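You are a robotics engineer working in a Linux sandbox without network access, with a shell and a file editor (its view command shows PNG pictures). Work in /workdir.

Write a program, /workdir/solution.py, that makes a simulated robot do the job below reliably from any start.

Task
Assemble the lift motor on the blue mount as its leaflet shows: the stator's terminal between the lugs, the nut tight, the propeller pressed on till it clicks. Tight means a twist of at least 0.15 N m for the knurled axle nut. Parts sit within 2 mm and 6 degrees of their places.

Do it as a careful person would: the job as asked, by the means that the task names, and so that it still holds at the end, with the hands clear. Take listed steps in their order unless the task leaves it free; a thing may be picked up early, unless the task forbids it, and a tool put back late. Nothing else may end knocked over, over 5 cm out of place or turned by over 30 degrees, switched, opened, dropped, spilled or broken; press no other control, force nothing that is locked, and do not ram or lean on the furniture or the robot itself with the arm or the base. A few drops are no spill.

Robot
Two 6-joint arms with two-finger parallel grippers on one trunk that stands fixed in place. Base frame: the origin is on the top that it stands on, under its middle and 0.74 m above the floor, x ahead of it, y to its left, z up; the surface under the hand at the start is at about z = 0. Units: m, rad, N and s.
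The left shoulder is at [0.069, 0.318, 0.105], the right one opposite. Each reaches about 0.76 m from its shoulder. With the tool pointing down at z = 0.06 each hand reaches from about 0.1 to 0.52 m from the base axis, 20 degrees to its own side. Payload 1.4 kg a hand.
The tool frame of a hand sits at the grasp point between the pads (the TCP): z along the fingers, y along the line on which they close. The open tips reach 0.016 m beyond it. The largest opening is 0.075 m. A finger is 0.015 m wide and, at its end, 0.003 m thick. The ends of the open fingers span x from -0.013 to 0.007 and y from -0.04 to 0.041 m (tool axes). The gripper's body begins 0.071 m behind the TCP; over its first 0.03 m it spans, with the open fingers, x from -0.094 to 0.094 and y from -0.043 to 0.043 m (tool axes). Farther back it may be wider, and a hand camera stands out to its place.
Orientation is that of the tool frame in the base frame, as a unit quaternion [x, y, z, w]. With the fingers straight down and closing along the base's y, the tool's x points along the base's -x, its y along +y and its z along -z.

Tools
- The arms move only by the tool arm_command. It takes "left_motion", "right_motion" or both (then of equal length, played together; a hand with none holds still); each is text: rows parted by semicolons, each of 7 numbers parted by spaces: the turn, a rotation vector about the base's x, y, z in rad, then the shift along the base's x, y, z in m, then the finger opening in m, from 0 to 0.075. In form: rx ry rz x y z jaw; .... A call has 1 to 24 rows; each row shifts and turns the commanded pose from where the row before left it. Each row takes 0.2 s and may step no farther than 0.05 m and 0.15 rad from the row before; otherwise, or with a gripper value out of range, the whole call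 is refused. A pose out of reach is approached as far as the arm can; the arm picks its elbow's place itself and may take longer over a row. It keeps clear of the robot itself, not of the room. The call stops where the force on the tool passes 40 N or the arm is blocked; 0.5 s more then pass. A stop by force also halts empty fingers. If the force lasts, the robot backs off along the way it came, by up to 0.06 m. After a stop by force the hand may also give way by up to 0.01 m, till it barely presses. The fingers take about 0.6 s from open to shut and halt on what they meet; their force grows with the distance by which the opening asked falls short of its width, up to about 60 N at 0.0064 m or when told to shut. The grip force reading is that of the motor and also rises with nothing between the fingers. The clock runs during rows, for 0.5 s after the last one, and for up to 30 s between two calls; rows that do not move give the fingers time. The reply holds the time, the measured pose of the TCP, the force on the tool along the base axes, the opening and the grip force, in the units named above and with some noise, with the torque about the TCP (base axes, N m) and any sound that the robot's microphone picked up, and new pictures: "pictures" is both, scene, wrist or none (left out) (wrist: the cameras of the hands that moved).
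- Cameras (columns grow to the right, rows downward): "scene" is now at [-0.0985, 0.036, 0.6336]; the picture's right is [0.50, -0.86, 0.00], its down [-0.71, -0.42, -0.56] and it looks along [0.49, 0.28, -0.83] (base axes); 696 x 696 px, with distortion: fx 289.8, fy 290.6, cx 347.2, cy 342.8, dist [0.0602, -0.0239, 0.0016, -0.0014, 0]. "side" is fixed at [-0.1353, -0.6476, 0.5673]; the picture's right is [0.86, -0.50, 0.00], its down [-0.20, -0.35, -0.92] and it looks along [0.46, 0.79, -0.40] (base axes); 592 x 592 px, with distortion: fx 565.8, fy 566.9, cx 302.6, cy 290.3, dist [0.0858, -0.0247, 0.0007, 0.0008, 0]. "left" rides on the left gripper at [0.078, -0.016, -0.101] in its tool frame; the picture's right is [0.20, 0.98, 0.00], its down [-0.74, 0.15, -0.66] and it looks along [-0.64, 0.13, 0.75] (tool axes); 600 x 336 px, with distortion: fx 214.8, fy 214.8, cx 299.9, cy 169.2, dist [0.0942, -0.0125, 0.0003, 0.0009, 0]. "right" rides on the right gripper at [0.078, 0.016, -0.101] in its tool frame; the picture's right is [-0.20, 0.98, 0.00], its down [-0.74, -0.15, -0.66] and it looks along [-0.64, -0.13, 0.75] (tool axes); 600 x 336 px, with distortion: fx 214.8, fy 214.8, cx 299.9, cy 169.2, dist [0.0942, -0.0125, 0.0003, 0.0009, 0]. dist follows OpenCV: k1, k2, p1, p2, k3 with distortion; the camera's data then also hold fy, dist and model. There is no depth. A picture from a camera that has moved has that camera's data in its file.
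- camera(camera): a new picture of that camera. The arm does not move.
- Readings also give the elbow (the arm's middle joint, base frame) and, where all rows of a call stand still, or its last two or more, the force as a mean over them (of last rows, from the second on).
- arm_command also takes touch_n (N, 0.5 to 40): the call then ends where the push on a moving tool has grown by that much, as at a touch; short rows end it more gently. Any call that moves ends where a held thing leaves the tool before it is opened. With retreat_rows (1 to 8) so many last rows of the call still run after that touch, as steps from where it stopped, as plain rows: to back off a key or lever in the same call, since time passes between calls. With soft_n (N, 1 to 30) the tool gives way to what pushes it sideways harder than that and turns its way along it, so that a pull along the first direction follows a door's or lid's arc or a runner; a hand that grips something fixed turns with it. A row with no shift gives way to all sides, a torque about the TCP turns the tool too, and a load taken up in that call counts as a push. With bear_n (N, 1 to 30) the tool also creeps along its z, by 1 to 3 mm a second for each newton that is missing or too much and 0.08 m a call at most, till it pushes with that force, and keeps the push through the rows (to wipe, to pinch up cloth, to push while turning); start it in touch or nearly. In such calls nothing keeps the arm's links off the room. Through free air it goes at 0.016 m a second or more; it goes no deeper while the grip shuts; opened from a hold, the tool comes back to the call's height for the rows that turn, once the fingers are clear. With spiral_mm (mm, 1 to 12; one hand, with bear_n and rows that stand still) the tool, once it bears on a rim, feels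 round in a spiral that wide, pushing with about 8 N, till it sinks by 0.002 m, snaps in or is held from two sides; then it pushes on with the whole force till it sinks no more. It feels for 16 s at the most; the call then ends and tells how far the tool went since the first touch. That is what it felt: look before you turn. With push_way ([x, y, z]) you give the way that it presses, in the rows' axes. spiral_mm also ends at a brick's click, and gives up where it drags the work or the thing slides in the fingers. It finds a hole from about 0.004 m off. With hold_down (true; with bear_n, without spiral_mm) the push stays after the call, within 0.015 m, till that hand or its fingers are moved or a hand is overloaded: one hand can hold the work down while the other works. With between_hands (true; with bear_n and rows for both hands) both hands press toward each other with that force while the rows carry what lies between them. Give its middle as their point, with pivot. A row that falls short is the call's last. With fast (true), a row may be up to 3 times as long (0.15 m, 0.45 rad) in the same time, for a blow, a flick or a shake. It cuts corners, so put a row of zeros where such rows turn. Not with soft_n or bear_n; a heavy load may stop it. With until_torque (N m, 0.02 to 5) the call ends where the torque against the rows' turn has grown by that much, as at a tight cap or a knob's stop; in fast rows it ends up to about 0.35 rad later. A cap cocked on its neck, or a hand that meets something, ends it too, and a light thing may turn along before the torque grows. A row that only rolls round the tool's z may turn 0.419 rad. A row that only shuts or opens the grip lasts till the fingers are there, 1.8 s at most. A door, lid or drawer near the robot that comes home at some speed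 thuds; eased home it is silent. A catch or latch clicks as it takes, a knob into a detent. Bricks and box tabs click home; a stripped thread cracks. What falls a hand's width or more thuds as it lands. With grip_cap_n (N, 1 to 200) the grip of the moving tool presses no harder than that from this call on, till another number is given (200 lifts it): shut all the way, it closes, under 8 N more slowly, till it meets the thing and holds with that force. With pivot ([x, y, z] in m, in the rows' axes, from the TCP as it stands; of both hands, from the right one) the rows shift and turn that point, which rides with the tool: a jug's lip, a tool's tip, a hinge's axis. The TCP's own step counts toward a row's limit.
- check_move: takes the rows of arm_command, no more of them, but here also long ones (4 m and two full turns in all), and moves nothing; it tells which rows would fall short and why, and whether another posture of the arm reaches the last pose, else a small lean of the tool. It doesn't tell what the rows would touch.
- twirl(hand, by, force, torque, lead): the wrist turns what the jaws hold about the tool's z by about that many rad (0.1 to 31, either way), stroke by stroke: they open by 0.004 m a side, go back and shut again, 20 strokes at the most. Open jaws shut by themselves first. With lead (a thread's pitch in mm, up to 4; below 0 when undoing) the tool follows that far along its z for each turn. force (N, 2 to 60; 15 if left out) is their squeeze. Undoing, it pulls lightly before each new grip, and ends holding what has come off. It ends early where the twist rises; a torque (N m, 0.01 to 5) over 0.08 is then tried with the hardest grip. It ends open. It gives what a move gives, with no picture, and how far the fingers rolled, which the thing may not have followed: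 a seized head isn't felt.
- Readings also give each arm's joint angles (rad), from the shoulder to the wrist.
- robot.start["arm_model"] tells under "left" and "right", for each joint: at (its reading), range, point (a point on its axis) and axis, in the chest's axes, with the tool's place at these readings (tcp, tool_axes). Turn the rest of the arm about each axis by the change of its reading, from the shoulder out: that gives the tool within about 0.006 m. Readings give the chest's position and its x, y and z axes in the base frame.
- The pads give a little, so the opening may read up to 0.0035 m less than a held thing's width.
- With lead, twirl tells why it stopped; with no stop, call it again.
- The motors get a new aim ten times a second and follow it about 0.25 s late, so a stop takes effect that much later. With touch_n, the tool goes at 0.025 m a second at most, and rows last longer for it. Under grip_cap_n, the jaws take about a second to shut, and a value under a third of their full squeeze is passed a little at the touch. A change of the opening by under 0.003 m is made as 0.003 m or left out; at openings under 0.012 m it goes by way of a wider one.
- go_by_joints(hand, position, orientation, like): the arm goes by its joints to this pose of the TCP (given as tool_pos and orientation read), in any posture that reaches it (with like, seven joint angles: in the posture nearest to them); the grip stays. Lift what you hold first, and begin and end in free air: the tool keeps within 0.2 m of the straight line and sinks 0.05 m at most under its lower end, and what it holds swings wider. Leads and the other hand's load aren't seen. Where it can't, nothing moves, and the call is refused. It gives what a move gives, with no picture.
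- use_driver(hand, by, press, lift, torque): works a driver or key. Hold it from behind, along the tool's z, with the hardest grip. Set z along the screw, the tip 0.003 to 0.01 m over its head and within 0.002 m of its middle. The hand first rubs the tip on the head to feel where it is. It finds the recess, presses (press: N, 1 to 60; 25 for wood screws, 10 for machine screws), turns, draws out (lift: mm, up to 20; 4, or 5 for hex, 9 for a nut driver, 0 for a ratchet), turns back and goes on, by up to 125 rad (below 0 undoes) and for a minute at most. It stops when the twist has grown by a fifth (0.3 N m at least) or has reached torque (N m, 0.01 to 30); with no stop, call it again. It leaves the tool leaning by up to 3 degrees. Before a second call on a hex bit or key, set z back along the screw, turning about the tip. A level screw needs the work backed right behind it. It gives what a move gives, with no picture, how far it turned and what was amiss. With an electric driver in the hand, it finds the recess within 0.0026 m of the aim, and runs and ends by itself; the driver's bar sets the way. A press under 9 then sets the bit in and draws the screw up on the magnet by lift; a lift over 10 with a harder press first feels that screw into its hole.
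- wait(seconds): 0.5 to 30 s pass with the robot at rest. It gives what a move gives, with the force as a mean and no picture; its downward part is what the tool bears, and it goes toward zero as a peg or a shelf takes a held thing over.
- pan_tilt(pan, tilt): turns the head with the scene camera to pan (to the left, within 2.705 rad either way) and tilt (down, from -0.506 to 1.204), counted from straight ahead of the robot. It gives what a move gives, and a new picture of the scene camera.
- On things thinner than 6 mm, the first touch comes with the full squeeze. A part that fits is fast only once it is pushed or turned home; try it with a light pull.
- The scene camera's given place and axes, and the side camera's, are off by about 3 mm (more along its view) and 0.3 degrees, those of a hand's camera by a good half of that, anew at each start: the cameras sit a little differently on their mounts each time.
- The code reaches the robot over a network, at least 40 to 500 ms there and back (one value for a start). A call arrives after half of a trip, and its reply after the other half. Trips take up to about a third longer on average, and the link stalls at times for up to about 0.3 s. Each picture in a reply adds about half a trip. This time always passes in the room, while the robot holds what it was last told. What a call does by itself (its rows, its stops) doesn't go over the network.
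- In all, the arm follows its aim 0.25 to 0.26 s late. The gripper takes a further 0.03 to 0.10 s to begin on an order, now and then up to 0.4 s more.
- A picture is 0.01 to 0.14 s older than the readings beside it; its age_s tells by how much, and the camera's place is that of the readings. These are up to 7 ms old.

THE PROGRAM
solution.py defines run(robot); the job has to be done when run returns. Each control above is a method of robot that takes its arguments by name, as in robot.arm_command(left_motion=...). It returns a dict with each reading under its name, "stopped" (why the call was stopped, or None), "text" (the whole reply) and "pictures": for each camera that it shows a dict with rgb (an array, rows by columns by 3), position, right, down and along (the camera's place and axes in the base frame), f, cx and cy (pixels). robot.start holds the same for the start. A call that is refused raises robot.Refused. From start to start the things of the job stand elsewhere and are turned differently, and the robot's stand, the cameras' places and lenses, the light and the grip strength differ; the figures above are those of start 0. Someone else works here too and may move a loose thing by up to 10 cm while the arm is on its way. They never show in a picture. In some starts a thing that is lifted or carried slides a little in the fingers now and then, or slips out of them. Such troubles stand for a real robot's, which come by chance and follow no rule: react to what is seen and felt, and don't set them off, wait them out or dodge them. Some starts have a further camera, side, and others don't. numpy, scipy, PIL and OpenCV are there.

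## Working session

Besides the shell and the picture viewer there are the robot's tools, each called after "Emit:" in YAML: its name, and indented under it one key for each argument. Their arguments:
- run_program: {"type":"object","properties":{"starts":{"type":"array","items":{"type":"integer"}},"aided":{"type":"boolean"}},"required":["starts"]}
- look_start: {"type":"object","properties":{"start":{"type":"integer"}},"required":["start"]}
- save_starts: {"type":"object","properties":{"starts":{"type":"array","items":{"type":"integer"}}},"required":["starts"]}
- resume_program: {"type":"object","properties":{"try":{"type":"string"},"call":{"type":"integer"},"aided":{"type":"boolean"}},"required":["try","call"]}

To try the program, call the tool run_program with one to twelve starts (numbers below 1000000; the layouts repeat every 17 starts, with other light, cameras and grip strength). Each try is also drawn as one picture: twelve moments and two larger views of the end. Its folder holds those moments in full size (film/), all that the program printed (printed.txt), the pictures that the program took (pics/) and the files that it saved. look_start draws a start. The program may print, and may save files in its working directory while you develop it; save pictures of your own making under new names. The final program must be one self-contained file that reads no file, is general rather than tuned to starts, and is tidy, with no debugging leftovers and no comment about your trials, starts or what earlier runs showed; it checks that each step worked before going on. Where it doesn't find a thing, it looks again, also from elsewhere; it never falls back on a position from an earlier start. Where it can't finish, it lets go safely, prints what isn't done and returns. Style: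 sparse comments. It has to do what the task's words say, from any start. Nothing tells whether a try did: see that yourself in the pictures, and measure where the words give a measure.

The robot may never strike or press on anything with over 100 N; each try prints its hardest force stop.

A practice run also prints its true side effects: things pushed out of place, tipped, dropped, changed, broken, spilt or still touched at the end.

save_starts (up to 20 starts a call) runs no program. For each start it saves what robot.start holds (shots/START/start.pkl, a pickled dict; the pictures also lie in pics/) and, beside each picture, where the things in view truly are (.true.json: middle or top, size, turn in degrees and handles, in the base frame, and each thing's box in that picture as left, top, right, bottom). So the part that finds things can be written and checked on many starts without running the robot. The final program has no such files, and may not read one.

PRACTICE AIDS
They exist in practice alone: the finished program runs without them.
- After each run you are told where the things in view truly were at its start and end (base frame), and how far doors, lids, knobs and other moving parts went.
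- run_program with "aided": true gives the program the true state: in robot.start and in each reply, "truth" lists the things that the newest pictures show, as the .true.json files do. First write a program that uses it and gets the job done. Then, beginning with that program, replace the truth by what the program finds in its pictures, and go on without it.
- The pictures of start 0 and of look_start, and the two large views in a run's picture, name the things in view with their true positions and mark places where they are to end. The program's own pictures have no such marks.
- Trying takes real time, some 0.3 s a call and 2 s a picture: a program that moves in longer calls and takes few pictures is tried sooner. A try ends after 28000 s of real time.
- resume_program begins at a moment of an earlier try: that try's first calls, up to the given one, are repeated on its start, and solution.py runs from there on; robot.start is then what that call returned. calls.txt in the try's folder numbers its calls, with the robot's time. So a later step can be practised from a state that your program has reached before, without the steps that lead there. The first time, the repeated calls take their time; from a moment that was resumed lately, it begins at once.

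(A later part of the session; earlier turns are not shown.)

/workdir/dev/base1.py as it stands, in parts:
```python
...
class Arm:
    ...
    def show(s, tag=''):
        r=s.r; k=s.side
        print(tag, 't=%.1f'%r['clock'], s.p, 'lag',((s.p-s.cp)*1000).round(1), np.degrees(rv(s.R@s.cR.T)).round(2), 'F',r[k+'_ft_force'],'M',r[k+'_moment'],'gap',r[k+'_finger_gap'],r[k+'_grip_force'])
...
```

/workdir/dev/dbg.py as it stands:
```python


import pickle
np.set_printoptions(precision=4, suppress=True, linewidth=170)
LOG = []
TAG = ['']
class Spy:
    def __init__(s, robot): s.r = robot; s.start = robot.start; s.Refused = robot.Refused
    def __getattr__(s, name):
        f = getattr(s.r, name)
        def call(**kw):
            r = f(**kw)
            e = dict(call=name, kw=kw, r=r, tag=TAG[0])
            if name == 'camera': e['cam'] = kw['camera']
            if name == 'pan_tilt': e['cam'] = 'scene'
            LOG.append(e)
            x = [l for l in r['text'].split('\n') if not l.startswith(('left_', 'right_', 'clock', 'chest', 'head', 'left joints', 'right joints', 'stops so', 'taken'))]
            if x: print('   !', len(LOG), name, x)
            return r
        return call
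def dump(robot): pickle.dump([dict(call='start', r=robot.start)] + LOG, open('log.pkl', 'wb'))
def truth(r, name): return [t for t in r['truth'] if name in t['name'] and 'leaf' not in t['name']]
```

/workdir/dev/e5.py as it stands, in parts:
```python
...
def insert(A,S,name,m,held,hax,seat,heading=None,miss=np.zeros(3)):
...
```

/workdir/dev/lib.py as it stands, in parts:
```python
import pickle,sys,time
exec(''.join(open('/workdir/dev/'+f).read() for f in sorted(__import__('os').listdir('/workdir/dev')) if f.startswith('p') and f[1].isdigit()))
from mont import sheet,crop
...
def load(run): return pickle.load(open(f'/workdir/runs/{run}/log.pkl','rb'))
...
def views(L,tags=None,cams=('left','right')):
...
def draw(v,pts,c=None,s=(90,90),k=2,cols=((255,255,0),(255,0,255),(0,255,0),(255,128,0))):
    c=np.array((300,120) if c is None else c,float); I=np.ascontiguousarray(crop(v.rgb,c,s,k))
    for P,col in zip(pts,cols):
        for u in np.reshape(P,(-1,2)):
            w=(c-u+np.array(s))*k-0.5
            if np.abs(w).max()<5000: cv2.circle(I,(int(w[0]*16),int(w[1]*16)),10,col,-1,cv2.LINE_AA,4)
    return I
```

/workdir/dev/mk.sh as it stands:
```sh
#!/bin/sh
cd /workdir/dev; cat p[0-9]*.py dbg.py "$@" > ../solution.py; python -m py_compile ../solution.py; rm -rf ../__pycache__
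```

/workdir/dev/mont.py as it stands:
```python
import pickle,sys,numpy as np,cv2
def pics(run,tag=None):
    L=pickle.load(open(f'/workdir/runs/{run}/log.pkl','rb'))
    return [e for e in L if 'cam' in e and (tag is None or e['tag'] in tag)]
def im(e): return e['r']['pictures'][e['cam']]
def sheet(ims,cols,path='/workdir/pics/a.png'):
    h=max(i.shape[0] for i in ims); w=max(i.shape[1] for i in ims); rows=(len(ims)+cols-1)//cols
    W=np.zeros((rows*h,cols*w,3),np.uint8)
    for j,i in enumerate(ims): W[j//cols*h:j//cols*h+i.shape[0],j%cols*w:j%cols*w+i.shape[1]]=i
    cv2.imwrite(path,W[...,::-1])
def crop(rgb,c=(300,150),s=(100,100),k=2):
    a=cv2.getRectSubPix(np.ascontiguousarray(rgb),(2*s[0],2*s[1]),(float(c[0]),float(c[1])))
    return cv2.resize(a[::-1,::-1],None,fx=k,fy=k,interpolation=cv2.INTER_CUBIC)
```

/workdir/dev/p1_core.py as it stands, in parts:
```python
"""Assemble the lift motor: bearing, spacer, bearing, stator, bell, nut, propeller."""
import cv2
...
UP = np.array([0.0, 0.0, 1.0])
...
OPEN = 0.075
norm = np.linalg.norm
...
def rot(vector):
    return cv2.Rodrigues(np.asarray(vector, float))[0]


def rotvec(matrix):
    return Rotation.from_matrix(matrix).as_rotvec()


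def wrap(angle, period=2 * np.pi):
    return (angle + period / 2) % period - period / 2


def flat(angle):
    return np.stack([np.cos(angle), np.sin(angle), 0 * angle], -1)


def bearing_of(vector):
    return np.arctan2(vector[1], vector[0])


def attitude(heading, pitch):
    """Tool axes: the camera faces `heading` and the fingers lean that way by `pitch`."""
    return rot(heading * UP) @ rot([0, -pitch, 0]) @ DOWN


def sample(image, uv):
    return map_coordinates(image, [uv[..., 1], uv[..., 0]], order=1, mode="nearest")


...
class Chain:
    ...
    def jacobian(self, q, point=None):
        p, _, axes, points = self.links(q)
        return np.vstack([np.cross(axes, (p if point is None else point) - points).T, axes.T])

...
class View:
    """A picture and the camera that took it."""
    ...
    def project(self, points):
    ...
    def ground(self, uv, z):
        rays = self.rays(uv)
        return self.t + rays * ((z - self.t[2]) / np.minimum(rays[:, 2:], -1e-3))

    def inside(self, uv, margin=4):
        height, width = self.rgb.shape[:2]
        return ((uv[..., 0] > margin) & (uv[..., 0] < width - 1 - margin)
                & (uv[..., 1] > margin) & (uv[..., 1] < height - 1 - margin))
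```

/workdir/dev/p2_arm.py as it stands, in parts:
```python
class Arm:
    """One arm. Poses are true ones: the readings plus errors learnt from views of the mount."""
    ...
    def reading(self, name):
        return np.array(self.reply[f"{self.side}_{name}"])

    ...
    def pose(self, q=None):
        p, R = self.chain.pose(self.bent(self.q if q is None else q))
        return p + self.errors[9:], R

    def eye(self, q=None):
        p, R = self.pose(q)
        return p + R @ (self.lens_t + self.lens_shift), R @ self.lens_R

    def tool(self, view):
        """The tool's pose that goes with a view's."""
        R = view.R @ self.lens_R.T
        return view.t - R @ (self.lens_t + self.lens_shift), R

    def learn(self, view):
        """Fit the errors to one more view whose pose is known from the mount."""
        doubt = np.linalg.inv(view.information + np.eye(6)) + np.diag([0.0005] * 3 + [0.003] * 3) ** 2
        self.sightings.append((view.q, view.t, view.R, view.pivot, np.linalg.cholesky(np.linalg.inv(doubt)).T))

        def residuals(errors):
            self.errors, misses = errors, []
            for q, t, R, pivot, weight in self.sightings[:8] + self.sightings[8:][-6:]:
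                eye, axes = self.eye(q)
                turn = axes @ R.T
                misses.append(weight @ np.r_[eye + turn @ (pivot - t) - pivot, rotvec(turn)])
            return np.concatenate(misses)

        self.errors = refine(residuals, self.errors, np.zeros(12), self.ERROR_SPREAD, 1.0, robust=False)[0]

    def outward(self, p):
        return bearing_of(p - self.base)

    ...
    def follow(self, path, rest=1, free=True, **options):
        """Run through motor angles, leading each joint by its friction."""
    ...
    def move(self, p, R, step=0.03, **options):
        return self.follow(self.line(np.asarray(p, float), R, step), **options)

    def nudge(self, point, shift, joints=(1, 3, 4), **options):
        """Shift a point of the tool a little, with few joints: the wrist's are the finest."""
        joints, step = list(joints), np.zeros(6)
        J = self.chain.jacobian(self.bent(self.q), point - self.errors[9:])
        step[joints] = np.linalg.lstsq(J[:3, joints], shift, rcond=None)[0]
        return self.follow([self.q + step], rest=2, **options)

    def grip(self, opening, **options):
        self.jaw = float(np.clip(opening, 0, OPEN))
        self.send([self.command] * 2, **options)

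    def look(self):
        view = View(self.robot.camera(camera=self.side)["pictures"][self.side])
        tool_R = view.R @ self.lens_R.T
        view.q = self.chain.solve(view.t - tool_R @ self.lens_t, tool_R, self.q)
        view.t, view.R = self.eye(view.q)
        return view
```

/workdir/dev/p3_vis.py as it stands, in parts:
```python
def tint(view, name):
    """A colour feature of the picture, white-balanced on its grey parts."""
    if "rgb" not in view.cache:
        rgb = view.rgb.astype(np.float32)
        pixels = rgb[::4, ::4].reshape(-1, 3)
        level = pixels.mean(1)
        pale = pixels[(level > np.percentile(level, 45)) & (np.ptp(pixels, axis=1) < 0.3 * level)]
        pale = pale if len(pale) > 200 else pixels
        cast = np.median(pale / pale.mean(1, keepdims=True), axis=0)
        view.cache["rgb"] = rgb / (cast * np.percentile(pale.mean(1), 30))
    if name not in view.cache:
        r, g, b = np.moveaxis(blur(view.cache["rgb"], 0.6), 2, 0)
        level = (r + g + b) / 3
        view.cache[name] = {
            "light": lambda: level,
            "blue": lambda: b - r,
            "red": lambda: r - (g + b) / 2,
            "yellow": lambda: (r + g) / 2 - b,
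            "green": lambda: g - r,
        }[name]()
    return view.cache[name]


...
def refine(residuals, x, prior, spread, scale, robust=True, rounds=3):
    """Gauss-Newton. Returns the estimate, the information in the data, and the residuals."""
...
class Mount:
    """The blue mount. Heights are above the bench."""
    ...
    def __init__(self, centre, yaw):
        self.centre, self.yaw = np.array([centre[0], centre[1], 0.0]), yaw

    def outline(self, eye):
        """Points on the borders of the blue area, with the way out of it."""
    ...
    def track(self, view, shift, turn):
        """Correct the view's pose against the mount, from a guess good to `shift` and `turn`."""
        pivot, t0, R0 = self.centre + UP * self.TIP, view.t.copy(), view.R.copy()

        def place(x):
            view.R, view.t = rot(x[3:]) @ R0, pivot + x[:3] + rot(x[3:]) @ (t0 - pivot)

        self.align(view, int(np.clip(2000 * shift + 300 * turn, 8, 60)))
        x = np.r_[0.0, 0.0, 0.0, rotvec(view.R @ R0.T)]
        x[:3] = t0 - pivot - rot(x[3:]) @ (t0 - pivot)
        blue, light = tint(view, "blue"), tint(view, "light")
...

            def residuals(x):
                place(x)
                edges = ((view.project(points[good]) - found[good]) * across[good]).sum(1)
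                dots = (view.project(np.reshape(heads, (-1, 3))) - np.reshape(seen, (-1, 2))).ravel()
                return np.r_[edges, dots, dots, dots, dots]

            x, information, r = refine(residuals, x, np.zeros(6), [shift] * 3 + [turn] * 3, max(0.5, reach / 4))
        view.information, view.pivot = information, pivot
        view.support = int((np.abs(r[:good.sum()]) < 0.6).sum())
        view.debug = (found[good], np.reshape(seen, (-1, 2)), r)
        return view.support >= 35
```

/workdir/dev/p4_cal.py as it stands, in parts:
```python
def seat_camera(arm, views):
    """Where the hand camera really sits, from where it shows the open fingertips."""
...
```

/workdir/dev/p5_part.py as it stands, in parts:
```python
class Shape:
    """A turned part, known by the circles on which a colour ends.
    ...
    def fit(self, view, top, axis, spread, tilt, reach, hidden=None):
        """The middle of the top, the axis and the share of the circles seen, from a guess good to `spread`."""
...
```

```bash
cd /workdir/dev; python - <<'E'
s=open('p5_part.py').read()
s=s[:s.index('WHOLE = ')]
s+='''class Dome(Shape):
    """The propeller's spinner, known by its dark outline. Its circles are (radius, depth, slope of the normal)."""

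    def edges(self, eye, top, axis):
        near = np.cross(np.cross(axis, eye - top), axis)
        radius, depth, slope = self.circles
        cosine = (radius - np.tan(slope) * ((eye - top) @ axis + depth)) / norm(near)
        keep = np.tile(np.abs(cosine) < 1, 2)
        angles = np.outer([1, -1], np.arccos(np.clip(cosine, -1, 1))).ravel()[keep, None]
        radius, depth, slope = np.tile(self.circles, 2)[:, keep, None]
        ways = (np.cos(angles) * near + np.sin(angles) * np.cross(axis, near)) / norm(near)
        points, outwards = ways * radius - axis * depth, ways * np.cos(slope) + axis * np.sin(slope)
        yield "dark", points, np.cross(outwards, top + points - eye), outwards


def spinner(radius, cap, power, skirt):
    depth = np.r_[cap * np.linspace(0.1, 1, 60) ** 2, cap + np.linspace(0.001, skirt, 6)]
    radii = radius * (1 - (1 - np.minimum(depth / cap, 1)) ** 2) ** power
    return np.array([radii, depth, np.arctan(np.gradient(radii, depth))])


WHOLE = (5, 175)
BEARING = Shape("bearing", 0.011, 0.007, 0.12, [("red", 0.00928, 0, 1, WHOLE), ("red", 0.00583, 0.00018, -1, WHOLE)])
SPACER = Shape("spacer", 0.007, 0.010, 0.10, [("yellow", 0.00675, 0, 1, (95, 175)), ("yellow", 0.0065, 0.01, 1, (5, 80)),
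                                              ("yellow", 0.00655, 0.005, 1, (84, 90))])
STATOR = Shape("stator", 0.025, 0.022, 0.12, [("green", 0.02014, 0.0009, 1, WHOLE), ("light", 0.0174, 0, -1, WHOLE)])
BELL = Shape("bell", 0.029, 0.028, 0.12, [("red", 0.02926, 0.005, 1, (100, 175)), ("red", 0.02914, 0.0089, 1, (5, 75)),
                                          ("red", 0.0089, 0, -1, WHOLE)])
NUT = Shape("nut", 0.013, 0.019, 0.25, [("light", 0.00385, 0, -1, WHOLE)])
PROPELLER = Dome("propeller", 0.019, 0.040, 0.2, spinner(0.019, 0.025, 0.5, 0.008))
'''
open('p5_part.py','w').write(s)
s=open('p3_vis.py').read()
s=s.replace('''            "blue": lambda''','''            "dark": lambda: -np.minimum(level, 0.9),
            "blue": lambda''')
open('p3_vis.py','w').write(s)
E
cat > /tmp/c.py <<'E'
import sys; sys.path.insert(0,'/workdir/dev')
from lib import *
L=load('006_start8')
arms,V=views(L,['propeller'])
cal=pickle.load(open('/tmp/cal8.pkl','rb'))
for s,a in arms.items(): a.errors,a.lens_shift=cal[s]
th=[t for t in L[0]['r']['truth'] if 'propeller' in t['name']][0]; c=np.array(th['centre']); c[2]=0.04
for v in V: v.t,v.R=arms[v.side].eye(v.q)
for rad in (0.018,0.019):
 for cap in (0.02,0.025,0.03,0.035):
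  for pw in (0.5,0.6,0.7):
    PROPELLER.circles=spinner(rad,cap,pw,0.035-cap+0.002); o=[]
    for v in V:
        top,ax,sh=PROPELLER.fit(v,c,UP,[0.01,0.01,0.01],0.001,15); o.append(np.r_[(top-c)*1000,sh,np.abs(v.debug[1]).mean()])
    print(rad,cap,pw,np.mean(o,0).round(2),np.std(o,0).round(1))
PROPELLER.circles=spinner(0.019,0.025,0.5,0.008); ims=[]
for v in V:
    S=PROPELLER; top,ax,sh=S.fit(v,c,UP,[0.01,0.01,0.01],0.001,15)
    ims.append(draw(v,[np.concatenate([v.project(top+p) for _,p,_,_ in S.edges(v.t,top,ax)]),v.debug[0][:,3:5]],v.project(top)-[0,15],(70,70),5))
    ims[-1]=(255*(ims[-1]/255.)**0.6).astype(np.uint8)
sheet(ims,2,'/workdir/pics/a.png')
E
python /tmp/c.py
```

```text
0.018 0.02 0.5 [-3.42 -0.03  1.44  0.83  0.22] [0.6 1.7 1.4 0.  0. ]
0.018 0.02 0.6 [-3.22 -0.14  1.97  0.85  0.22] [0.5 1.5 1.3 0.  0. ]
0.018 0.02 0.7 [-2.89 -0.23  2.27  0.85  0.23] [0.6 1.3 1.2 0.  0. ]
0.018 0.025 0.5 [-4.58  0.47  4.81  0.74  0.31] [0.8 2.7 2.1 0.1 0.1]
0.018 0.025 0.6 [-4.27  0.3   5.36  0.74  0.3 ] [0.7 2.4 1.8 0.1 0.1]
0.018 0.025 0.7 [-4.06  0.24  5.91  0.79  0.27] [0.7 2.2 1.7 0.1 0.1]
0.018 0.03 0.5 [-3.93 -0.43  5.01  0.43  0.53] [0.3 1.2 0.8 0.1 0.1]
0.018 0.03 0.6 [-4.84  1.14  7.76  0.51  0.52] [1.7 3.6 3.3 0.1 0.1]
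0.018 0.03 0.7 [-4.82  0.98  8.71  0.52  0.52] [1.5 3.3 2.9 0.1 0.1]
0.018 0.035 0.5 [-3.3  -0.72  4.66  0.36  0.54] [0.5 0.7 0.9 0.1 0. ]
0.018 0.035 0.6 [-3.11 -0.96  5.6   0.38  0.54] [0.5 0.8 1.  0.1 0.1]
0.018 0.035 0.7 [-2.59 -0.95  5.93  0.35  0.55] [0.8 1.  1.1 0.1 0.1]
0.019 0.02 0.5 [ 1.28 -0.8  -5.26  0.84  0.22] [1.4 1.6 1.4 0.  0. ]
0.019 0.02 0.6 [ 1.52 -0.86 -4.75  0.84  0.22] [1.3 1.8 1.3 0.  0. ]
0.019 0.02 0.7 [ 1.7  -0.84 -4.38  0.81  0.24] [1.2 2.  1.1 0.1 0.1]
0.019 0.025 0.5 [ 0.08 -0.31 -1.83  0.78  0.28] [1.5 1.3 2.  0.1 0.1]
0.019 0.025 0.6 [ 0.4  -0.35 -1.18  0.82  0.25] [1.6 1.3 1.9 0.  0.1]
0.019 0.025 0.7 [ 0.72 -0.49 -0.73  0.83  0.24] [1.5 1.4 1.8 0.1 0.1]
0.019 0.03 0.5 [-0.81  0.54  1.25  0.61  0.46] [2.5 2.3 3.5 0.1 0.1]
0.019 0.03 0.6 [-0.62  0.34  2.08  0.61  0.45] [2.3 2.  3.2 0.1 0.1]
0.019 0.03 0.7 [-0.42  0.24  2.69  0.64  0.42] [2.1 1.7 2.8 0.1 0.1]
0.019 0.035 0.5 [-1.07  1.21  2.77  0.4   0.61] [3.6 3.3 5.  0.  0.1]
0.019 0.035 0.6 [-0.44  1.21  3.14  0.4   0.6 ] [3.5 3.  5.  0.  0. ]
0.019 0.035 0.7 [-0.09  0.94  3.71  0.38  0.61] [3.1 2.6 4.4 0.1 0. ]
```

View /workdir/pics/a.png

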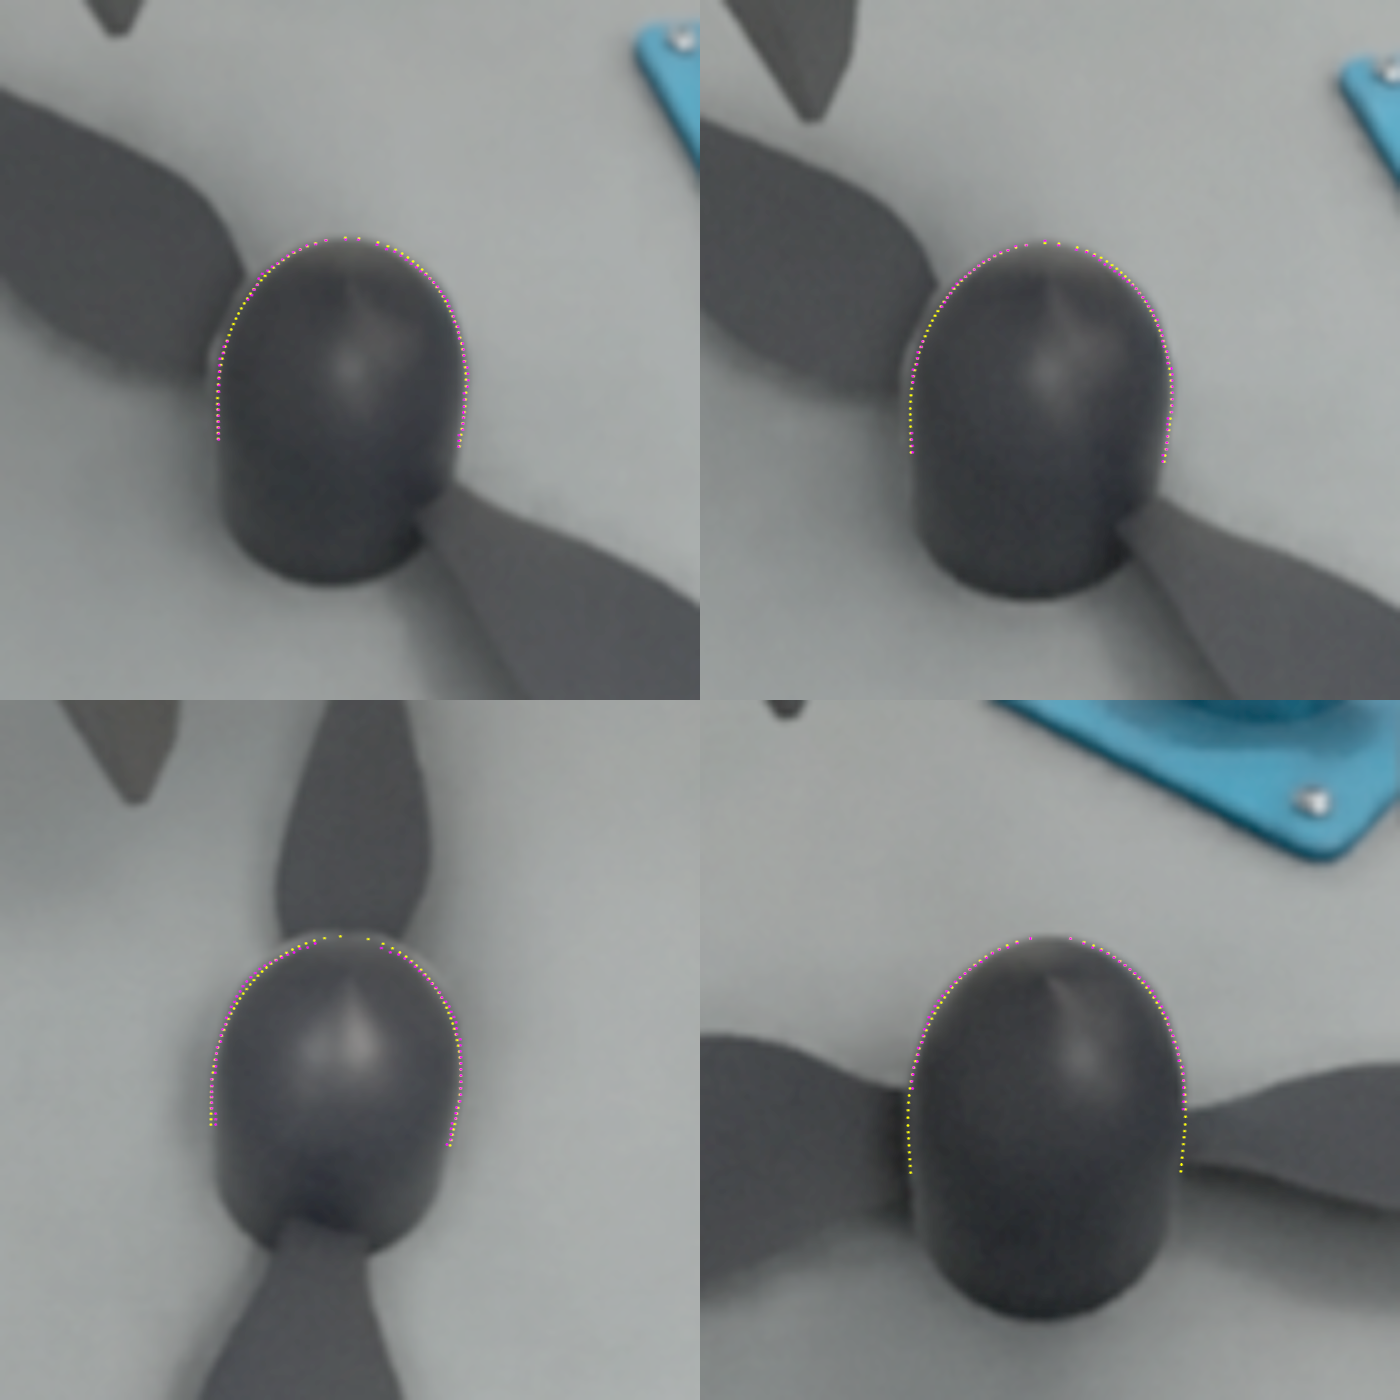

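```bash
cd /workdir/dev; python - <<'E'
s=open('p5_part.py').read()
s=s.replace('''    """The propeller's spinner, known by its dark outline. Its circles are (radius, depth, slope of the normal)."""

    def edges(self, eye, top, axis):
        near = np.cross(np.cross(axis, eye - top), axis)
        radius, depth, slope = self.circles
''','''    """The propeller's spinner, known by its dark outline."""
    DEPTHS = np.r_[0.022 * np.linspace(0.1, 1, 30) ** 2, np.linspace(0.024, 0.034, 6)]
    RADII = 0.0186 * (1 - (1 - np.minimum(DEPTHS / 0.022, 1)) ** 2) ** 0.6
    PROFILE = np.array([RADII, DEPTHS, np.arctan(np.gradient(RADII, DEPTHS))])

    def edges(self, eye, top, axis):
        yield from super().edges(eye, top, axis)
        near = np.cross(np.cross(axis, eye - top), axis)
        radius, depth, slope = self.PROFILE
''').replace("np.tile(self.circles, 2)","np.tile(self.PROFILE, 2)")
a=s.index('def spinner'); b=s.index('WHOLE = ')
s=s[:a]+s[b:]
s=s.replace('spinner(0.019, 0.025, 0.5, 0.008))','[("dark", 0.0187, 0.040, 1, (5, 75))])')
s+='''

def level_axes(axis):
    """Two directions square to a nearly upright axis, like the base's x and y."""
    side = np.cross(axis, [1, 0, 0])
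    return np.array([np.cross(side, axis), side]) / norm(side)


def terminal_bearing(view, top, axis, hidden=None):
    """Which way the stator's terminal points, or None if it doesn't show."""
    angles = np.radians(np.arange(0, 360, 2))
    ways = flat(angles)[:, :2] @ level_axes(axis)
    points = ways[:, None] * np.linspace(0.031, 0.038, 4)[:, None] - axis * 0.020
    sight = view.t - top - points
    rises = np.linspace(0, 0.020, 6)[:, None, None, None]
    passes = norm(np.cross(points + sight * rises / (sight @ axis)[..., None], axis), axis=-1).min(0)
    uv = view.project(top + points)
    orange = (sample(tint(view, "yellow"), uv) > 0.25 * sample(tint(view, "light"), uv) + 0.08) & (passes > 0.027)
    share = (orange & view.inside(uv)).mean(1)
    window = np.convolve(np.r_[share[-5:], share, share[:5]], np.ones(11) / 11, "valid")
    if window.max() < 0.4:
        return None
    offsets = wrap(angles - angles[window.argmax()])
    return angles[window.argmax()] + np.average(offsets, weights=share * (np.abs(offsets) < 0.3))


def tooth_bearing(view, top, axis, guess, hidden=None):
    """The direction of the stator's tooth nearest to a guess."""
    angles = np.radians(np.arange(0, 360, 2))
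    points = (flat(angles)[:, :2] @ level_axes(axis))[:, None] * np.array([[0.022], [0.0232]]) - axis * 0.0018
    copper = sample(tint(view, "red"), view.project(top + points)).mean(1)
    copper -= np.convolve(np.r_[copper[-7:], copper, copper[:7]], np.ones(15) / 15, "valid")
    facing = np.maximum(np.cos(angles - bearing_of(view.t - top)), 0) ** 2
    return guess + wrap(np.angle((copper * facing) @ np.exp(12j * angles)) / 12 - guess, np.pi / 6)
'''
open('p5_part.py','w').write(s)
E
cat > /tmp/c.py <<'E'
import sys; sys.path.insert(0,'/workdir/dev')
from lib import *
L=load('006_start8')
arms,V=views(L,['propeller','stator'])
cal=pickle.load(open('/tmp/cal8.pkl','rb'))
for s,a in arms.items(): a.errors,a.lens_shift=cal[s]
for v in V:
    v.t,v.R=arms[v.side].eye(v.q); S=PROPELLER if v.tag=='propeller' else STATOR
    th=[t for t in L[0]['r']['truth'] if v.tag in t['name']][0]; c=np.array(th['centre']); c[2]=th['foot_top_z'][1]
    top,ax,sh=S.fit(v,c,UP,[0.01,0.01,0.01],0.001,15); print(v.tag,(top-c)*1000,sh,v.debug[3][5])
    if S is STATOR:
        a=terminal_bearing(v,top,ax); print(np.degrees([a,tooth_bearing(v,top,ax,a)]),(th['yaw']-90)%360)
import json
for k in range(17):
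    T=sum([json.load(open(f'/workdir/shots/{k}/pics/000_{c}.true.json'))['things'] for c in ('scene','left','right')],[])
    g=lambda n:[t for t in T if n in t['name']][0]
    l=g('lift motor leaflet'); n=flat(np.radians(l['yaw']-90)); f=np.array(l['centre'])+n*l['size'][1]/2
    o=[]
    for name in ('nut','stator','spacer','rotor bell','spinner'):
        try: t=g(name); d=np.array(t['centre'])-f; o.append((name,t['centre'][:2],int(d@n*1000)))
        except IndexError: pass
    print(k,f[:2].round(2),l['yaw'],o)
E
python /tmp/c.py
```

```text
propeller [-1.913  0.416  0.487] 0.671875 -0.01082104276222638
propeller [-2.501 -1.348  0.228] 0.6666666666666666 -0.007094943627352196
propeller [-1.769  0.253 -0.122] 0.7741935483870968 -0.0015139332119162283
propeller [-2.018  0.432  1.647] 0.7272727272727273 0.0021795674045671236
stator [ 7.758  1.985 -2.55 ] 0.9716981132075472 0.020569513007031803
[194.222 194.192] 194.0
stator [ 7.326  3.446 -2.348] 0.9056603773584906 0.013623027174110113
[194.    194.519] 194.0
stator [ 5.88   4.483 -1.797] 0.8584905660377359 -0.002675915284670665
[193.224 194.598] 194.0
stator [ 7.983  2.617 -2.418] 0.9056603773584906 -0.017490862431135297
[195.522 194.505] 194.0Traceback (most recent call last):
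  File "/tmp/c.py", line 17, in <module>
    l=g('lift motor leaflet'); n=flat(np.radians(l['yaw']-90)); f=np.array(l['centre'])+n*l['size'][1]/2
  File "/tmp/c.py", line 16, in <lambda>
    g=lambda n:[t for t in T if n in t['name']][0]
               ~~~~~~~~~~~~~~~~~~~~~~~~~~~~~~~~^^^
IndexError: list index out of range
```

```bash
cd /workdir/dev; cat > /tmp/d.py <<'E'
import sys; sys.path.insert(0,'/workdir/dev')
from lib import *
import json,glob
for k in range(17):
    T=sum([json.load(open(f))['things'] for f in glob.glob(f'/workdir/shots/{k}/pics/*.true.json')],[])
    g=lambda n:[t for t in T if n in t['name']][0]
    try: l=g('motor leaflet')
    except IndexError: l=dict(centre=[9,0,0],size=[0,0,0],yaw=-90)
    n=flat(np.radians(l['yaw']-90)); f=np.array(l['centre'])+n*l['size'][1]/2
    o=''
    for name in ('nut','stator','spacer','rotor bell','spinner'):
        try: t=g(name); d=np.array(t['centre'])-f; o+=f" {name[:4]} {t['centre'][0]:.2f},{t['centre'][1]:.2f} y{t['yaw']:.0f} t{t['tilt']} d{int(d@n*1000)} |"
        except IndexError: pass
    print(k,f[:2].round(2),l['yaw'],o)
E
python /tmp/d.py
```

```text
0 [9. 0.] -90  nut 0.40,0.12 y98 t0 d8604 | stat 0.30,0.12 y79 t0 d8700 | spac 0.22,0.13 y98 t0 d8782 | roto 0.19,0.40 y139 t0 d8812 | spin 0.30,0.55 y-76 t0 d8697 |
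1 [0.52 0.01] -92.0  nut 0.36,-0.20 y-50 t0 d145 | stat 0.28,-0.18 y-111 t0 d228 | spac 0.22,-0.13 y69 t0 d294 | roto 0.43,-0.07 y-126 t0 d78 | spin 0.35,0.22 y49 t0 d174 |
2 [0.48 0.34] -88.0  nut 0.35,0.09 y-149 t0 d139 | stat 0.25,0.11 y60 t0 d242 | spac 0.18,0.16 y62 t0 d307 | roto 0.11,0.04 y-107 t0 d379 | spin 0.32,0.39 y54 t0 d162 |
3 [0.54 0.01] -91.0  nut 0.49,-0.17 y93 t0 d54 | stat 0.39,-0.16 y-87 t0 d152 | spac 0.31,-0.14 y93 t0 d230 | roto 0.19,-0.11 y-178 t0 d347 | spin 0.24,0.14 y-66 t0 d304 |
4 [0.54 0.04] -90.0  nut 0.42,-0.16 y6 t0 d123 | stat 0.36,-0.19 y96 t0 d184 | spac 0.26,-0.16 y95 t0 d279 | roto 0.49,-0.14 y-3 t10 d50 | spin 0.43,0.14 y-151 t0 d116 |
5 [0.43 0.22] -91.0  nut 0.30,0.06 y-24 t0 d126 | stat 0.17,0.08 y160 t0 d254 | spac 0.12,0.12 y75 t0 d312 | roto 0.32,0.17 y40 t11 d107 | spin 0.27,0.40 y-119 t0 d164 |
6 [0.55 0.02] -89.0  nut 0.47,-0.20 y84 t0 d78 | stat 0.38,-0.18 y-96 t0 d173 | spac 0.30,-0.15 y84 t0 d247 | roto 0.26,-0.20 y118 t13 d287 | spin 0.34,0.22 y-55 t0 d205 |
7 [0.47 0.26] -98.0  nut 0.38,0.05 y105 t0 d64 | stat 0.26,0.08 y-95 t0 d180 | spac 0.19,0.11 y85 t0 d258 | roto 0.32,0.24 y147 t9 d141 | spin 0.23,0.44 y-6 t0 d267 |
8 [0.55 0.05] -90.0  nut 0.49,-0.15 y104 t0 d57 | stat 0.39,-0.16 y-76 t0 d155 | spac 0.31,-0.16 y104 t0 d235 | roto 0.21,-0.00 y10 t0 d337 | spin 0.32,0.18 y132 t0 d230 |
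9 [0.45 0.23] -90.0  nut 0.31,0.05 y98 t0 d139 | stat 0.21,0.05 y-82 t0 d237 | spac 0.13,0.06 y98 t0 d317 | roto 0.14,-0.01 y-81 t12 d307 | spin 0.28,0.32 y-74 t2 d165 |
10 [0.55 0.05] -90.0  nut 0.48,-0.16 y80 t0 d66 | stat 0.39,-0.18 y-89 t0 d157 | spac 0.31,-0.16 y91 t0 d235 | roto 0.10,-0.02 y128 t0 d448 | spin 0.37,0.18 y-15 t0 d182 |
11 [0.45 0.33] -92.0  nut 0.38,0.15 y-167 t0 d59 | stat 0.28,0.14 y-85 t0 d156 | spac 0.20,0.15 y95 t0 d235 | roto 0.18,0.09 y-152 t14 d251 | spin 0.26,0.47 y131 t0 d190 |
12 [ 0.53 -0.04] -87.0  nut 0.35,-0.16 y-110 t0 d187 | stat 0.27,-0.15 y-171 t0 d269 | spac 0.18,-0.07 y66 t0 d354 | roto 0.39,-0.07 y3 t15 d148 | spin 0.37,0.17 y160 t1 d150 |
13 [ 0.5 -0. ] -90.0  nut 0.41,-0.24 y72 t0 d87 | stat 0.35,-0.21 y151 t0 d145 | spac 0.26,-0.15 y72 t0 d243 | roto 0.10,-0.15 y122 t0 d398 | spin 0.26,0.18 y82 t0 d236 |
14 [0.55 0.16] -91.0  nut 0.35,-0.12 y61 t0 d197 | stat 0.26,-0.15 y-88 t0 d282 | spac 0.18,-0.13 y92 t0 d361 | roto 0.51,-0.14 y-65 t0 d36 | spin 0.32,0.20 y120 t0 d229 |
15 [0.54 0.02] -89.0  nut 0.48,-0.15 y161 t0 d64 | stat 0.38,-0.17 y-85 t0 d168 | spac 0.30,-0.15 y95 t0 d247 | roto 0.12,-0.10 y-39 t0 d427 | spin 0.32,0.20 y-110 t0 d222 |
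16 [0.44 0.38] -90.0  nut 0.33,0.14 y85 t0 d110 | stat 0.24,0.16 y-95 t0 d206 | spac 0.16,0.19 y85 t0 d281 | roto 0.34,0.40 y-59 t7 d104 | spin 0.22,0.51 y-98 t0 d222 |
```

```bash
cd /workdir/dev; python - <<'E'
s=open('p2_arm.py').read()
a=s.index('    def learn(self, view):'); b=s.index('    def outward(')
s=s[:a]+'''    def learn(self, view, point, weight):
        """Fit the errors to one more view. `weight` tells how well its pose is known, taken about `point`."""
        self.sightings.append((view.q, view.t, view.R, point, weight))

        def residuals(errors):
            self.errors, misses = errors, []
            for q, t, R, pivot, weight in self.sightings:
                eye, axes = self.eye(q)
                turn = axes @ R.T
                misses.append(weight @ np.r_[eye + turn @ (pivot - t) - pivot, rotvec(turn)])
            return np.concatenate(misses)

        self.errors = refine(residuals, self.errors, np.zeros(12), self.ERROR_SPREAD, 1.0, robust=False)[0]

'''+s[b:]
open('p2_arm.py','w').write(s)
s=open('p3_vis.py').read()
s=s.replace('''        view.information, view.pivot = information, pivot
''','''        doubt = np.linalg.inv(information + np.eye(6)) + np.diag([0.0005] * 3 + [0.003] * 3) ** 2
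        view.weight = np.linalg.cholesky(np.linalg.inv(doubt)).T
''')
s=s.replace("pivot, t0, R0 = self.centre + UP * self.TIP,","pivot, t0, R0 = self.tip,")
s=s.replace('''np.array([centre[0], centre[1], 0.0]), yaw
''','''np.array([centre[0], centre[1], 0.0]), yaw
        self.tip = self.centre + UP * self.TIP
''')
open('p3_vis.py','w').write(s)
E
cat > e6.py <<'E'
def mount_xy(robot):
    v=View(robot.start['pictures']['scene']); hsv=cv2.cvtColor(v.rgb,cv2.COLOR_RGB2HSV)
    m=((hsv[...,0]>90)&(hsv[...,0]<110)&(hsv[...,1]>150)&(hsv[...,2]>70)).astype(np.uint8)
    n,lab,st,c=cv2.connectedComponentsWithStats(cv2.morphologyEx(m,cv2.MORPH_CLOSE,np.ones((5,5))))
    for k in range(1,n):
        if st[k,4]>150:
            y,x=np.nonzero(lab==k); P=v.ground(np.c_[x,y],0.006); r=cv2.minAreaRect((P[:,:2]*1000).astype(np.float32))
            if 0.1<P[:,0].mean()<0.6 and min(r[1])>80: return np.r_[np.array(r[0])/1000,0]
mm=lambda v:(np.asarray(v)*1000).round(1)
def calibrate(A,m):
    a=A.outward(m.centre); V=[]
    for roll,pitch in ((0,0.05),(1.2,0.1),(-1.2,0.1),(0,0.3)):
        TAG[0]='mount'; A.move(m.centre+[0,0,0.12]+flat(a+roll)*0.015,attitude(a+roll,pitch),rest=2); V.append(A.look())
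    seat_camera(A,V)
    for v in V:
        v.t,v.R=A.eye(v.q); n=len(A.sightings)
        if m.track(v,0.015 if n<1 else 0.005,0.08 if n<1 else 0.02): A.learn(v,m.tip,v.weight)
    print('cal',mm(A.errors),mm(A.lens_shift))
def tr(name,near):
    T=truth(LOG[-1]['r'],name)
    if not T: return None
    t=min(T,key=lambda t:norm(np.array(t['centre'])-near)); return t['centre'],t['foot_top_z'],t['tilt'],t['yaw']
def upright(axis):
    w=np.cross(UP,axis); return rot(w/max(norm(w),1e-9)*np.arcsin(norm(w)))
def pick(A,S,name,top,pitch,depth,heading=None,way=None):
    h=A.outward(top) if heading is None else heading; R=attitude(h,pitch); ax=UP
    def tcp(top): return top-ax*(depth-0.004)-R@np.array([0.001,0,0.012])
    TAG[0]=name+'_hover'; A.jaw=min(2*S.radius+0.024,OPEN)
    p0,R0=A.pose(); A.move([*p0[:2],0.125],R0); A.move([*tcp(top)[:2],0.115],R); A.move(tcp(top)+UP*(depth+0.012),R,rest=2)
    z=top[2]; sz=0.0003 if S in (SPACER,NUT) else 0.006
    v=A.look(); top,ax,share=S.fit(v,top,UP,[0.01,0.01,sz],0.15 if S is BELL else 0.01,15); print('hover',mm(top),mm(ax),share,tr(name,top))
    R=upright(ax)@R
    if S in (BEARING,STATOR):
        v.t=v.t+UP*(z-top[2]); top[2]=z; A.learn(v,top,np.array([[0,0,1500.,0,0,0]])); v.t,v.R=A.eye(v.q)
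        top,ax,share=S.fit(v,top,UP,[0.01,0.01,sz],0.01,15); print('hover',mm(top),share,mm(A.errors))
    A.move(tcp(top),R,step=0.01,rest=2); TAG[0]=name+'_at'
    for i in range(4):
        v=A.look(); top,ax,share=S.fit(v,top,ax,[0.003,0.003,min(sz,0.002)],0.02,6); p,_=A.tool(v); e=tcp(top)-p
        print(' at',mm(top),round(share,2),mm(e))
        if norm(e[:2])<0.0015 and abs(e[2])<0.002: break
        A.nudge(p,e)
    p,Rt=A.pose(); H=dict(top=Rt.T@(top-p),ax=Rt.T@ax,way=None if way is None else Rt.T@flat(way))
    A.grip(0); print('grip',A.gap,A.reading('grip_force'),mm(A.pose()[0]-p)); TAG[0]=name+'_grip'
    inhand(A,S,A.look(),H); print(tr(name,top))
    p,Rt=A.pose(); A.move(p+UP*0.025,Rt,step=0.008,rest=1); TAG[0]=name+'_lift'
    inhand(A,S,A.look(),H); print(tr(name,top))
    return H
def inhand(A,S,v,H):
    p,R=A.tool(v); top,ax,share=S.fit(v,p+R@H['top'],R@H['ax'],[0.01]*3,0.1,6); h2,a2=R.T@(top-p),R.T@ax
    top,ax,share=S.fit(v,p+R@H['top'],R@H['ax'],R@np.diag([0.002,0.001,0.0005])**2@R.T,0.02,6); h1,a1=R.T@(top-p),R.T@ax
    x=''
    if S is STATOR:
        g=bearing_of(R@H['way']); a=tooth_bearing(v,top,ax,g); x=(np.degrees([g,a]).round(1),terminal_bearing(v,top,ax)); H['way']=R.T@flat(a)
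    print('  inhand',mm(h1),mm(a1[:2]),'free',mm(h2),mm(a2[:2]),round(share,2),x)
    H['top'],H['ax']=h1,a1
def level(h,H,way=None):
    R=attitude(h,0); R=upright(R@H['ax']).T@R
    return R if way is None else rot(UP*(way-bearing_of(R@H['way'])))@R
def insert(A,S,name,m,H,entry,seat,way=None,clear=0.088,miss=np.zeros(3),release=True):
    h=A.outward(m.centre); R=level(h,H,way); foot=lambda:H['top']-H['ax']*S.height
    tip=m.centre+UP*entry
    p0,R0=A.pose(); TAG[0]=name+'_carry'; A.move([*p0[:2],clear-(R@foot())[2]],R0); A.move(m.centre+UP*clear-R@foot(),R); TAG[0]=name+'_over'
    if entry<0.065:
        v=A.look(); ok=m.track(v,0.004,0.015); inhand(A,S,v,H); R=level(h,H,way); p,Rt=A.tool(v); print(' high',ok,v.support,mm(p+Rt@foot()-tip))
    A.move(tip+UP*0.006-R@foot(),R,step=0.01,rest=2)
    for attempt in range(3):
        for i in range(5):
            v=A.look(); ok=m.track(v,0.004,0.015); inhand(A,S,v,H)
            p,Rt=A.tool(v); e=tip+UP*0.005+miss-(p+Rt@foot()); yaw=0 if way is None else wrap(way-bearing_of(Rt@H['way']))
            print(' over',ok,v.support,mm(e),'axis',mm((Rt@H['ax'])[:2]),'yaw',mm(yaw),'model',mm(p-A.pose()[0]),tr(name,tip))
            if norm(e[:2])<0.0007 and abs(e[2])<0.003 and abs(yaw)<0.025: break
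            if abs(yaw)>0.025: A.move(tip+UP*0.005-level(h,H,way)@foot(),level(h,H,way),rest=2)
            elif abs(e[2])<0.003: A.nudge(p+Rt@foot(),e*[1,1,0],(3,4))
            else: A.nudge(p+Rt@foot(),e)
        TAG[0]=name+'_enter'; off=p-A.pose()[0]
        def where():
            p,Rt=A.pose(); return p+off+Rt@foot()
        q0=A.q.copy(); goal=A.q.copy(); J=A.chain.jacobian(A.q); 
        for k in range(4):
            goal[1]+=-0.004/J[2,1]; A.follow([goal.copy()],free=False); print('  enter',mm(where()-tip),A.reading('ft_force'),mm(A.q-goal))
            if where()[2]<max(entry-0.004,seat+0.001): break
        v=A.look(); ok=m.track(v,0.004,0.015); inhand(A,S,v,H)
        p,Rt=A.tool(v); e=p+Rt@foot()-tip; print(' in',ok,v.support,mm(e),mm((Rt@H['ax'])[:2]),tr(name,tip)); off=p-A.pose()[0]
        if not release: return True
        if e[2]<-0.003: break
        ray=p+Rt@H['top']-v.t; H['top']=H['top']-Rt.T@ray/ray[2]*e[2]; A.follow([q0],rest=2,free=False); miss=0*miss
    else: return False
    TAG[0]=name+'_down'
    if e[2]+entry>seat+0.004:
        R=level(h,H,way); A.move(m.centre+UP*(seat+0.002)-R@foot()-off,R,step=0.006,free=False,rest=2); print('  down',mm(where()-m.centre),A.reading('ft_force'))
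        v=A.look(); ok=m.track(v,0.004,0.015); inhand(A,S,v,H)
        p,Rt=A.tool(v); print(' down',ok,v.support,mm(p+Rt@foot()-m.centre),mm((Rt@H['ax'])[:2]),tr(name,tip))
    A.grip(2*S.radius+0.012); TAG[0]=name+'_free'
    p,Rt=A.pose(); A.move([*p[:2],0.11],Rt,step=0.015); v=A.look(); print(' released',tr(name,tip))
    return True
def run(robot):
  robot=Spy(robot)
  try:
    m=Mount(mount_xy(robot),0); print(m.centre)
    A=Arm(robot,'left')
    calibrate(A,m)
    def where(name,k=0):
        t=truth(robot.start,name)[k]; return np.r_[t['centre'][:2],t['foot_top_z'][1]],np.radians(t['yaw'])
    for S,name,k,depth,seat,miss in ((BEARING,'ball',0,0.009,0.035,[0,0.0015,0]),(SPACER,'spacer',0,0.010,0.042,[0,0,0]),(BEARING,'ball',1,0.009,0.052,[0.002,0,0])):
        H=pick(A,S,name,where(name,k)[0],0.05,depth)
        if not insert(A,S,name,m,H,m.TIP,seat,miss=np.array(miss)): return
    top,yaw=where('stator'); way=yaw-np.pi/2; top-=flat(way)*0.008
    k=min(range(12),key=lambda k:max(abs(wrap(way+k*np.pi/6-A.outward(top))),abs(wrap(np.pi+k*np.pi/6-A.outward(m.centre)))))
    H=pick(A,STATOR,'stator',top,0.05,0.014,way+k*np.pi/6,way)
    if not insert(A,STATOR,'stator',m,H,0.0365,0.030,np.pi,clear=0.082): return
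    H=pick(A,BELL,'bell',where('bell')[0],0.05,0.020)
    if not insert(A,BELL,'bell',m,H,0.058,0.033,clear=0.082): return
    H=pick(A,NUT,'nut',where('nut')[0],0.0,0.014)
    insert(A,NUT,'nut',m,H,m.TIP,0.06,release=False); TAG[0]='twirl'
    for i in range(4):
        r=robot.twirl(hand='left',by=12,force=20,torque=0.25,lead=1.25); A.reply=r; print(r['text']); A.command=A.q; A.jaw=A.gap; A.look(); print(tr('nut',m.tip),mm(A.pose()[0]-m.centre))
    A.grip(0.05); p,Rt=A.pose(); A.move([*p[:2],0.125],Rt,step=0.015); A.look()
  finally: dump(robot)
E
./mk.sh e6.py
```

```text
(no output)
```

Emit:
run_program:
  starts: [0]
  aided: true

```text
start 0: the program ran to its end; ended at 396 s after 191 calls; force stops 0; side effects: none; picture: runs/008_start0/film.png
truly, at the start (base frame, m): ball bearing middle [0.211, 0.18, 0.022], turned 98.0 degrees; ball bearing middle [0.27, 0.188, 0.022], turned 98.0 degrees; brass bearing spacer middle [0.218, 0.126, 0.023], turned 98.0 degrees; copper-wound stator middle [0.3, 0.125, 0.019], turned 79.0 degrees; rotor bell middle [0.188, 0.401, 0.014], turned 139.0 degrees; knurled axle nut middle [0.396, 0.115, 0.018], turned 98.0 degrees; spinner propeller middle [0.303, 0.545, 0.02], turned -76.0 degrees; quadcopter hub plate middle [0.325, -0.37, 0.024], turned -90.0 degrees; quadcopter leaflet middle [0.596, -0.37, 0.133], turned -90.0 degrees; white motor arm middle [0.38, -0.07, 0.039], turned 90.0 degrees; arm board middle [0.347, -0.07, 0.009], turned -90.0 degrees; top plate middle [0.462, -0.07, 0.023], turned 0.0 degrees; red motor arm middle [0.324, -0.07, 0.039], turned 90.0 degrees; white motor arm middle [0.268, -0.07, 0.039], turned 90.0 degrees; red motor arm middle [0.212, -0.07, 0.039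], turned 90.0 degrees; flight controller middle [0.412, -0.615, 0.016], turned -90.0 degrees
truly, at the end (base frame, m): ball bearing middle [0.317, 0.35, 0.038], turned 76.0 degrees; ball bearing middle [0.317, 0.35, 0.055], turned 53.0 degrees; brass bearing spacer middle [0.317, 0.35, 0.047], turned 90.0 degrees; copper-wound stator middle [0.309, 0.35, 0.041], turned -91.0 degrees; rotor bell middle [0.316, 0.35, 0.051], turned 22.0 degrees; knurled axle nut middle [0.317, 0.35, 0.069], turned 136.0 degrees; spinner propeller middle [0.303, 0.545, 0.02], turned -76.0 degrees; quadcopter hub plate middle [0.325, -0.37, 0.024], turned -90.0 degrees; quadcopter leaflet middle [0.596, -0.37, 0.133], turned -90.0 degrees; motor parts board middle [0.307, 0.148, 0.012], turned -82.0 degrees; white motor arm middle [0.38, -0.07, 0.039], turned 90.0 degrees; arm board middle [0.347, -0.07, 0.009], turned -90.0 degrees; top plate middle [0.462, -0.07, 0.023], turned 0.0 degrees; red motor arm middle [0.324, -0.07, 0.039], turned 90.0 degrees; lift motor leaflet middle [0.572, 0.419, 0.133], turned -89.0 degrees; white motor arm middle [0.268, -0.07, 0.039], turned 90.0 degrees
0.0, 0.01]
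right_finger_gap: 0.075
right_grip_force: 0.0
right_joint angles: [0.01, 0.445, 0.0, 1.283, 1.428, 1.56, 0.014]
right_elbow: [0.1939, -0.2988, 0.3431]
chest position: [-0.0001, -0.0001, 0.1051]
chest axes: [[1.0, 0.0, 0.0], [0.0, 1.0, 0.0], [0.0, 0.0, 1.0]]
head pan, tilt: [0.529, 0.974]
fingers rolled: 12.008
strokes: 5
([0.317, 0.35, 0.072], [0.062, 0.081], 0, -133.0) [-0.6  3.5 84.7]
   ! 185 twirl ['fingers rolled: 12.008', 'strokes: 5']
clock: 352.3
left_tool_pos: [0.3167, 0.3531, 0.082]
left_orientation: [0.207, 0.977, -0.009, -0.039]
left_ft_force: [1.0, 0.2, -0.3]
left_mean force: [1.64, -0.59, 0.5]
left_moment: [-0.01, -0.01, 0.01]
left_finger_gap: 0.0388
left_grip_force: 0.0
left_joint angles: [-0.113, 0.19, 0.0, 1.803, 1.227, 1.58, -0.531]
left_elbow: [0.1291, 0.3078, 0.364]
right_tool_pos: [0.3977, -0.2947, 0.1248]
right_orientation: [0.003, 1.0, 0.004, -0.007]
right_ft_force: [0.7, 0.5, 0.0]
right_mean force: [-0.2, -0.1, -0.03]
right_moment: [-0.04, -0.02, 0.03]
right_finger_gap: 0.075
right_grip_force: 0.2
right_joint angles: [0.01, 0.445, 0.0, 1.283, 1.428, 1.56, 0.014]
right_elbow: [0.1939, -0.2988, 0.3431]
chest position: [-0.0001, -0.0001, 0.1051]
chest axes: [[1.0, 0.0, 0.0], [0.0, 1.0, 0.0], [0.0, 0.0, 1.0]]
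head pan, tilt: [0.529, 0.974]
fingers rolled: 12.008
strokes: 5
([0.317, 0.35, 0.07], [0.06, 0.079], 0, -89.0) [-1.   1.5 84.7]
   ! 187 twirl ['fingers rolled: 2.042', 'strokes: 3', 'stopped: the twist at the wrist rose to the torque asked for']
clock: 393.0
left_tool_pos: [0.3151, 0.3481, 0.0813]
left_orientation: [-0.517, 0.856, -0.001, -0.02]
left_ft_force: [0.0, -0.3, 0.0]
left_mean force: [0.24, 0.22, 0.12]
left_moment: [-0.03, -0.04, -0.03]
left_finger_gap: 0.0573
left_grip_force: 0.1
left_joint angles: [-0.312, 0.113, 0.0, 1.885, 1.18, 1.56, 0.775]
left_elbow: [0.108, 0.315, 0.367]
right_tool_pos: [0.3977, -0.2947, 0.1248]
right_orientation: [0.003, 1.0, 0.004, -0.007]
right_ft_force: [-0.9, 0.2, -0.2]
right_mean force: [0.13, 0.02, 0.05]
right_moment: [0.03, -0.02, 0.01]
right_finger_gap: 0.075
right_grip_force: 0.1
right_joint angles: [0.01, 0.445, 0.0, 1.283, 1.428, 1.56, 0.014]
right_elbow: [0.1939, -0.2988, 0.3431]
chest position: [-0.0001, -0.0001, 0.1051]
chest axes: [[1.0, 0.0, 0.0], [0.0, 1.0, 0.0], [0.0, 0.0, 1.0]]
head pan, tilt: [0.529, 0.974]
fingers rolled: 2.042
strokes: 3
stopped: the twist at the wrist rose to the torque asked for
([0.317, 0.35, 0.069], [0.06, 0.079], 0, 136.0) [-1.9 -5.1 84.2]
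```

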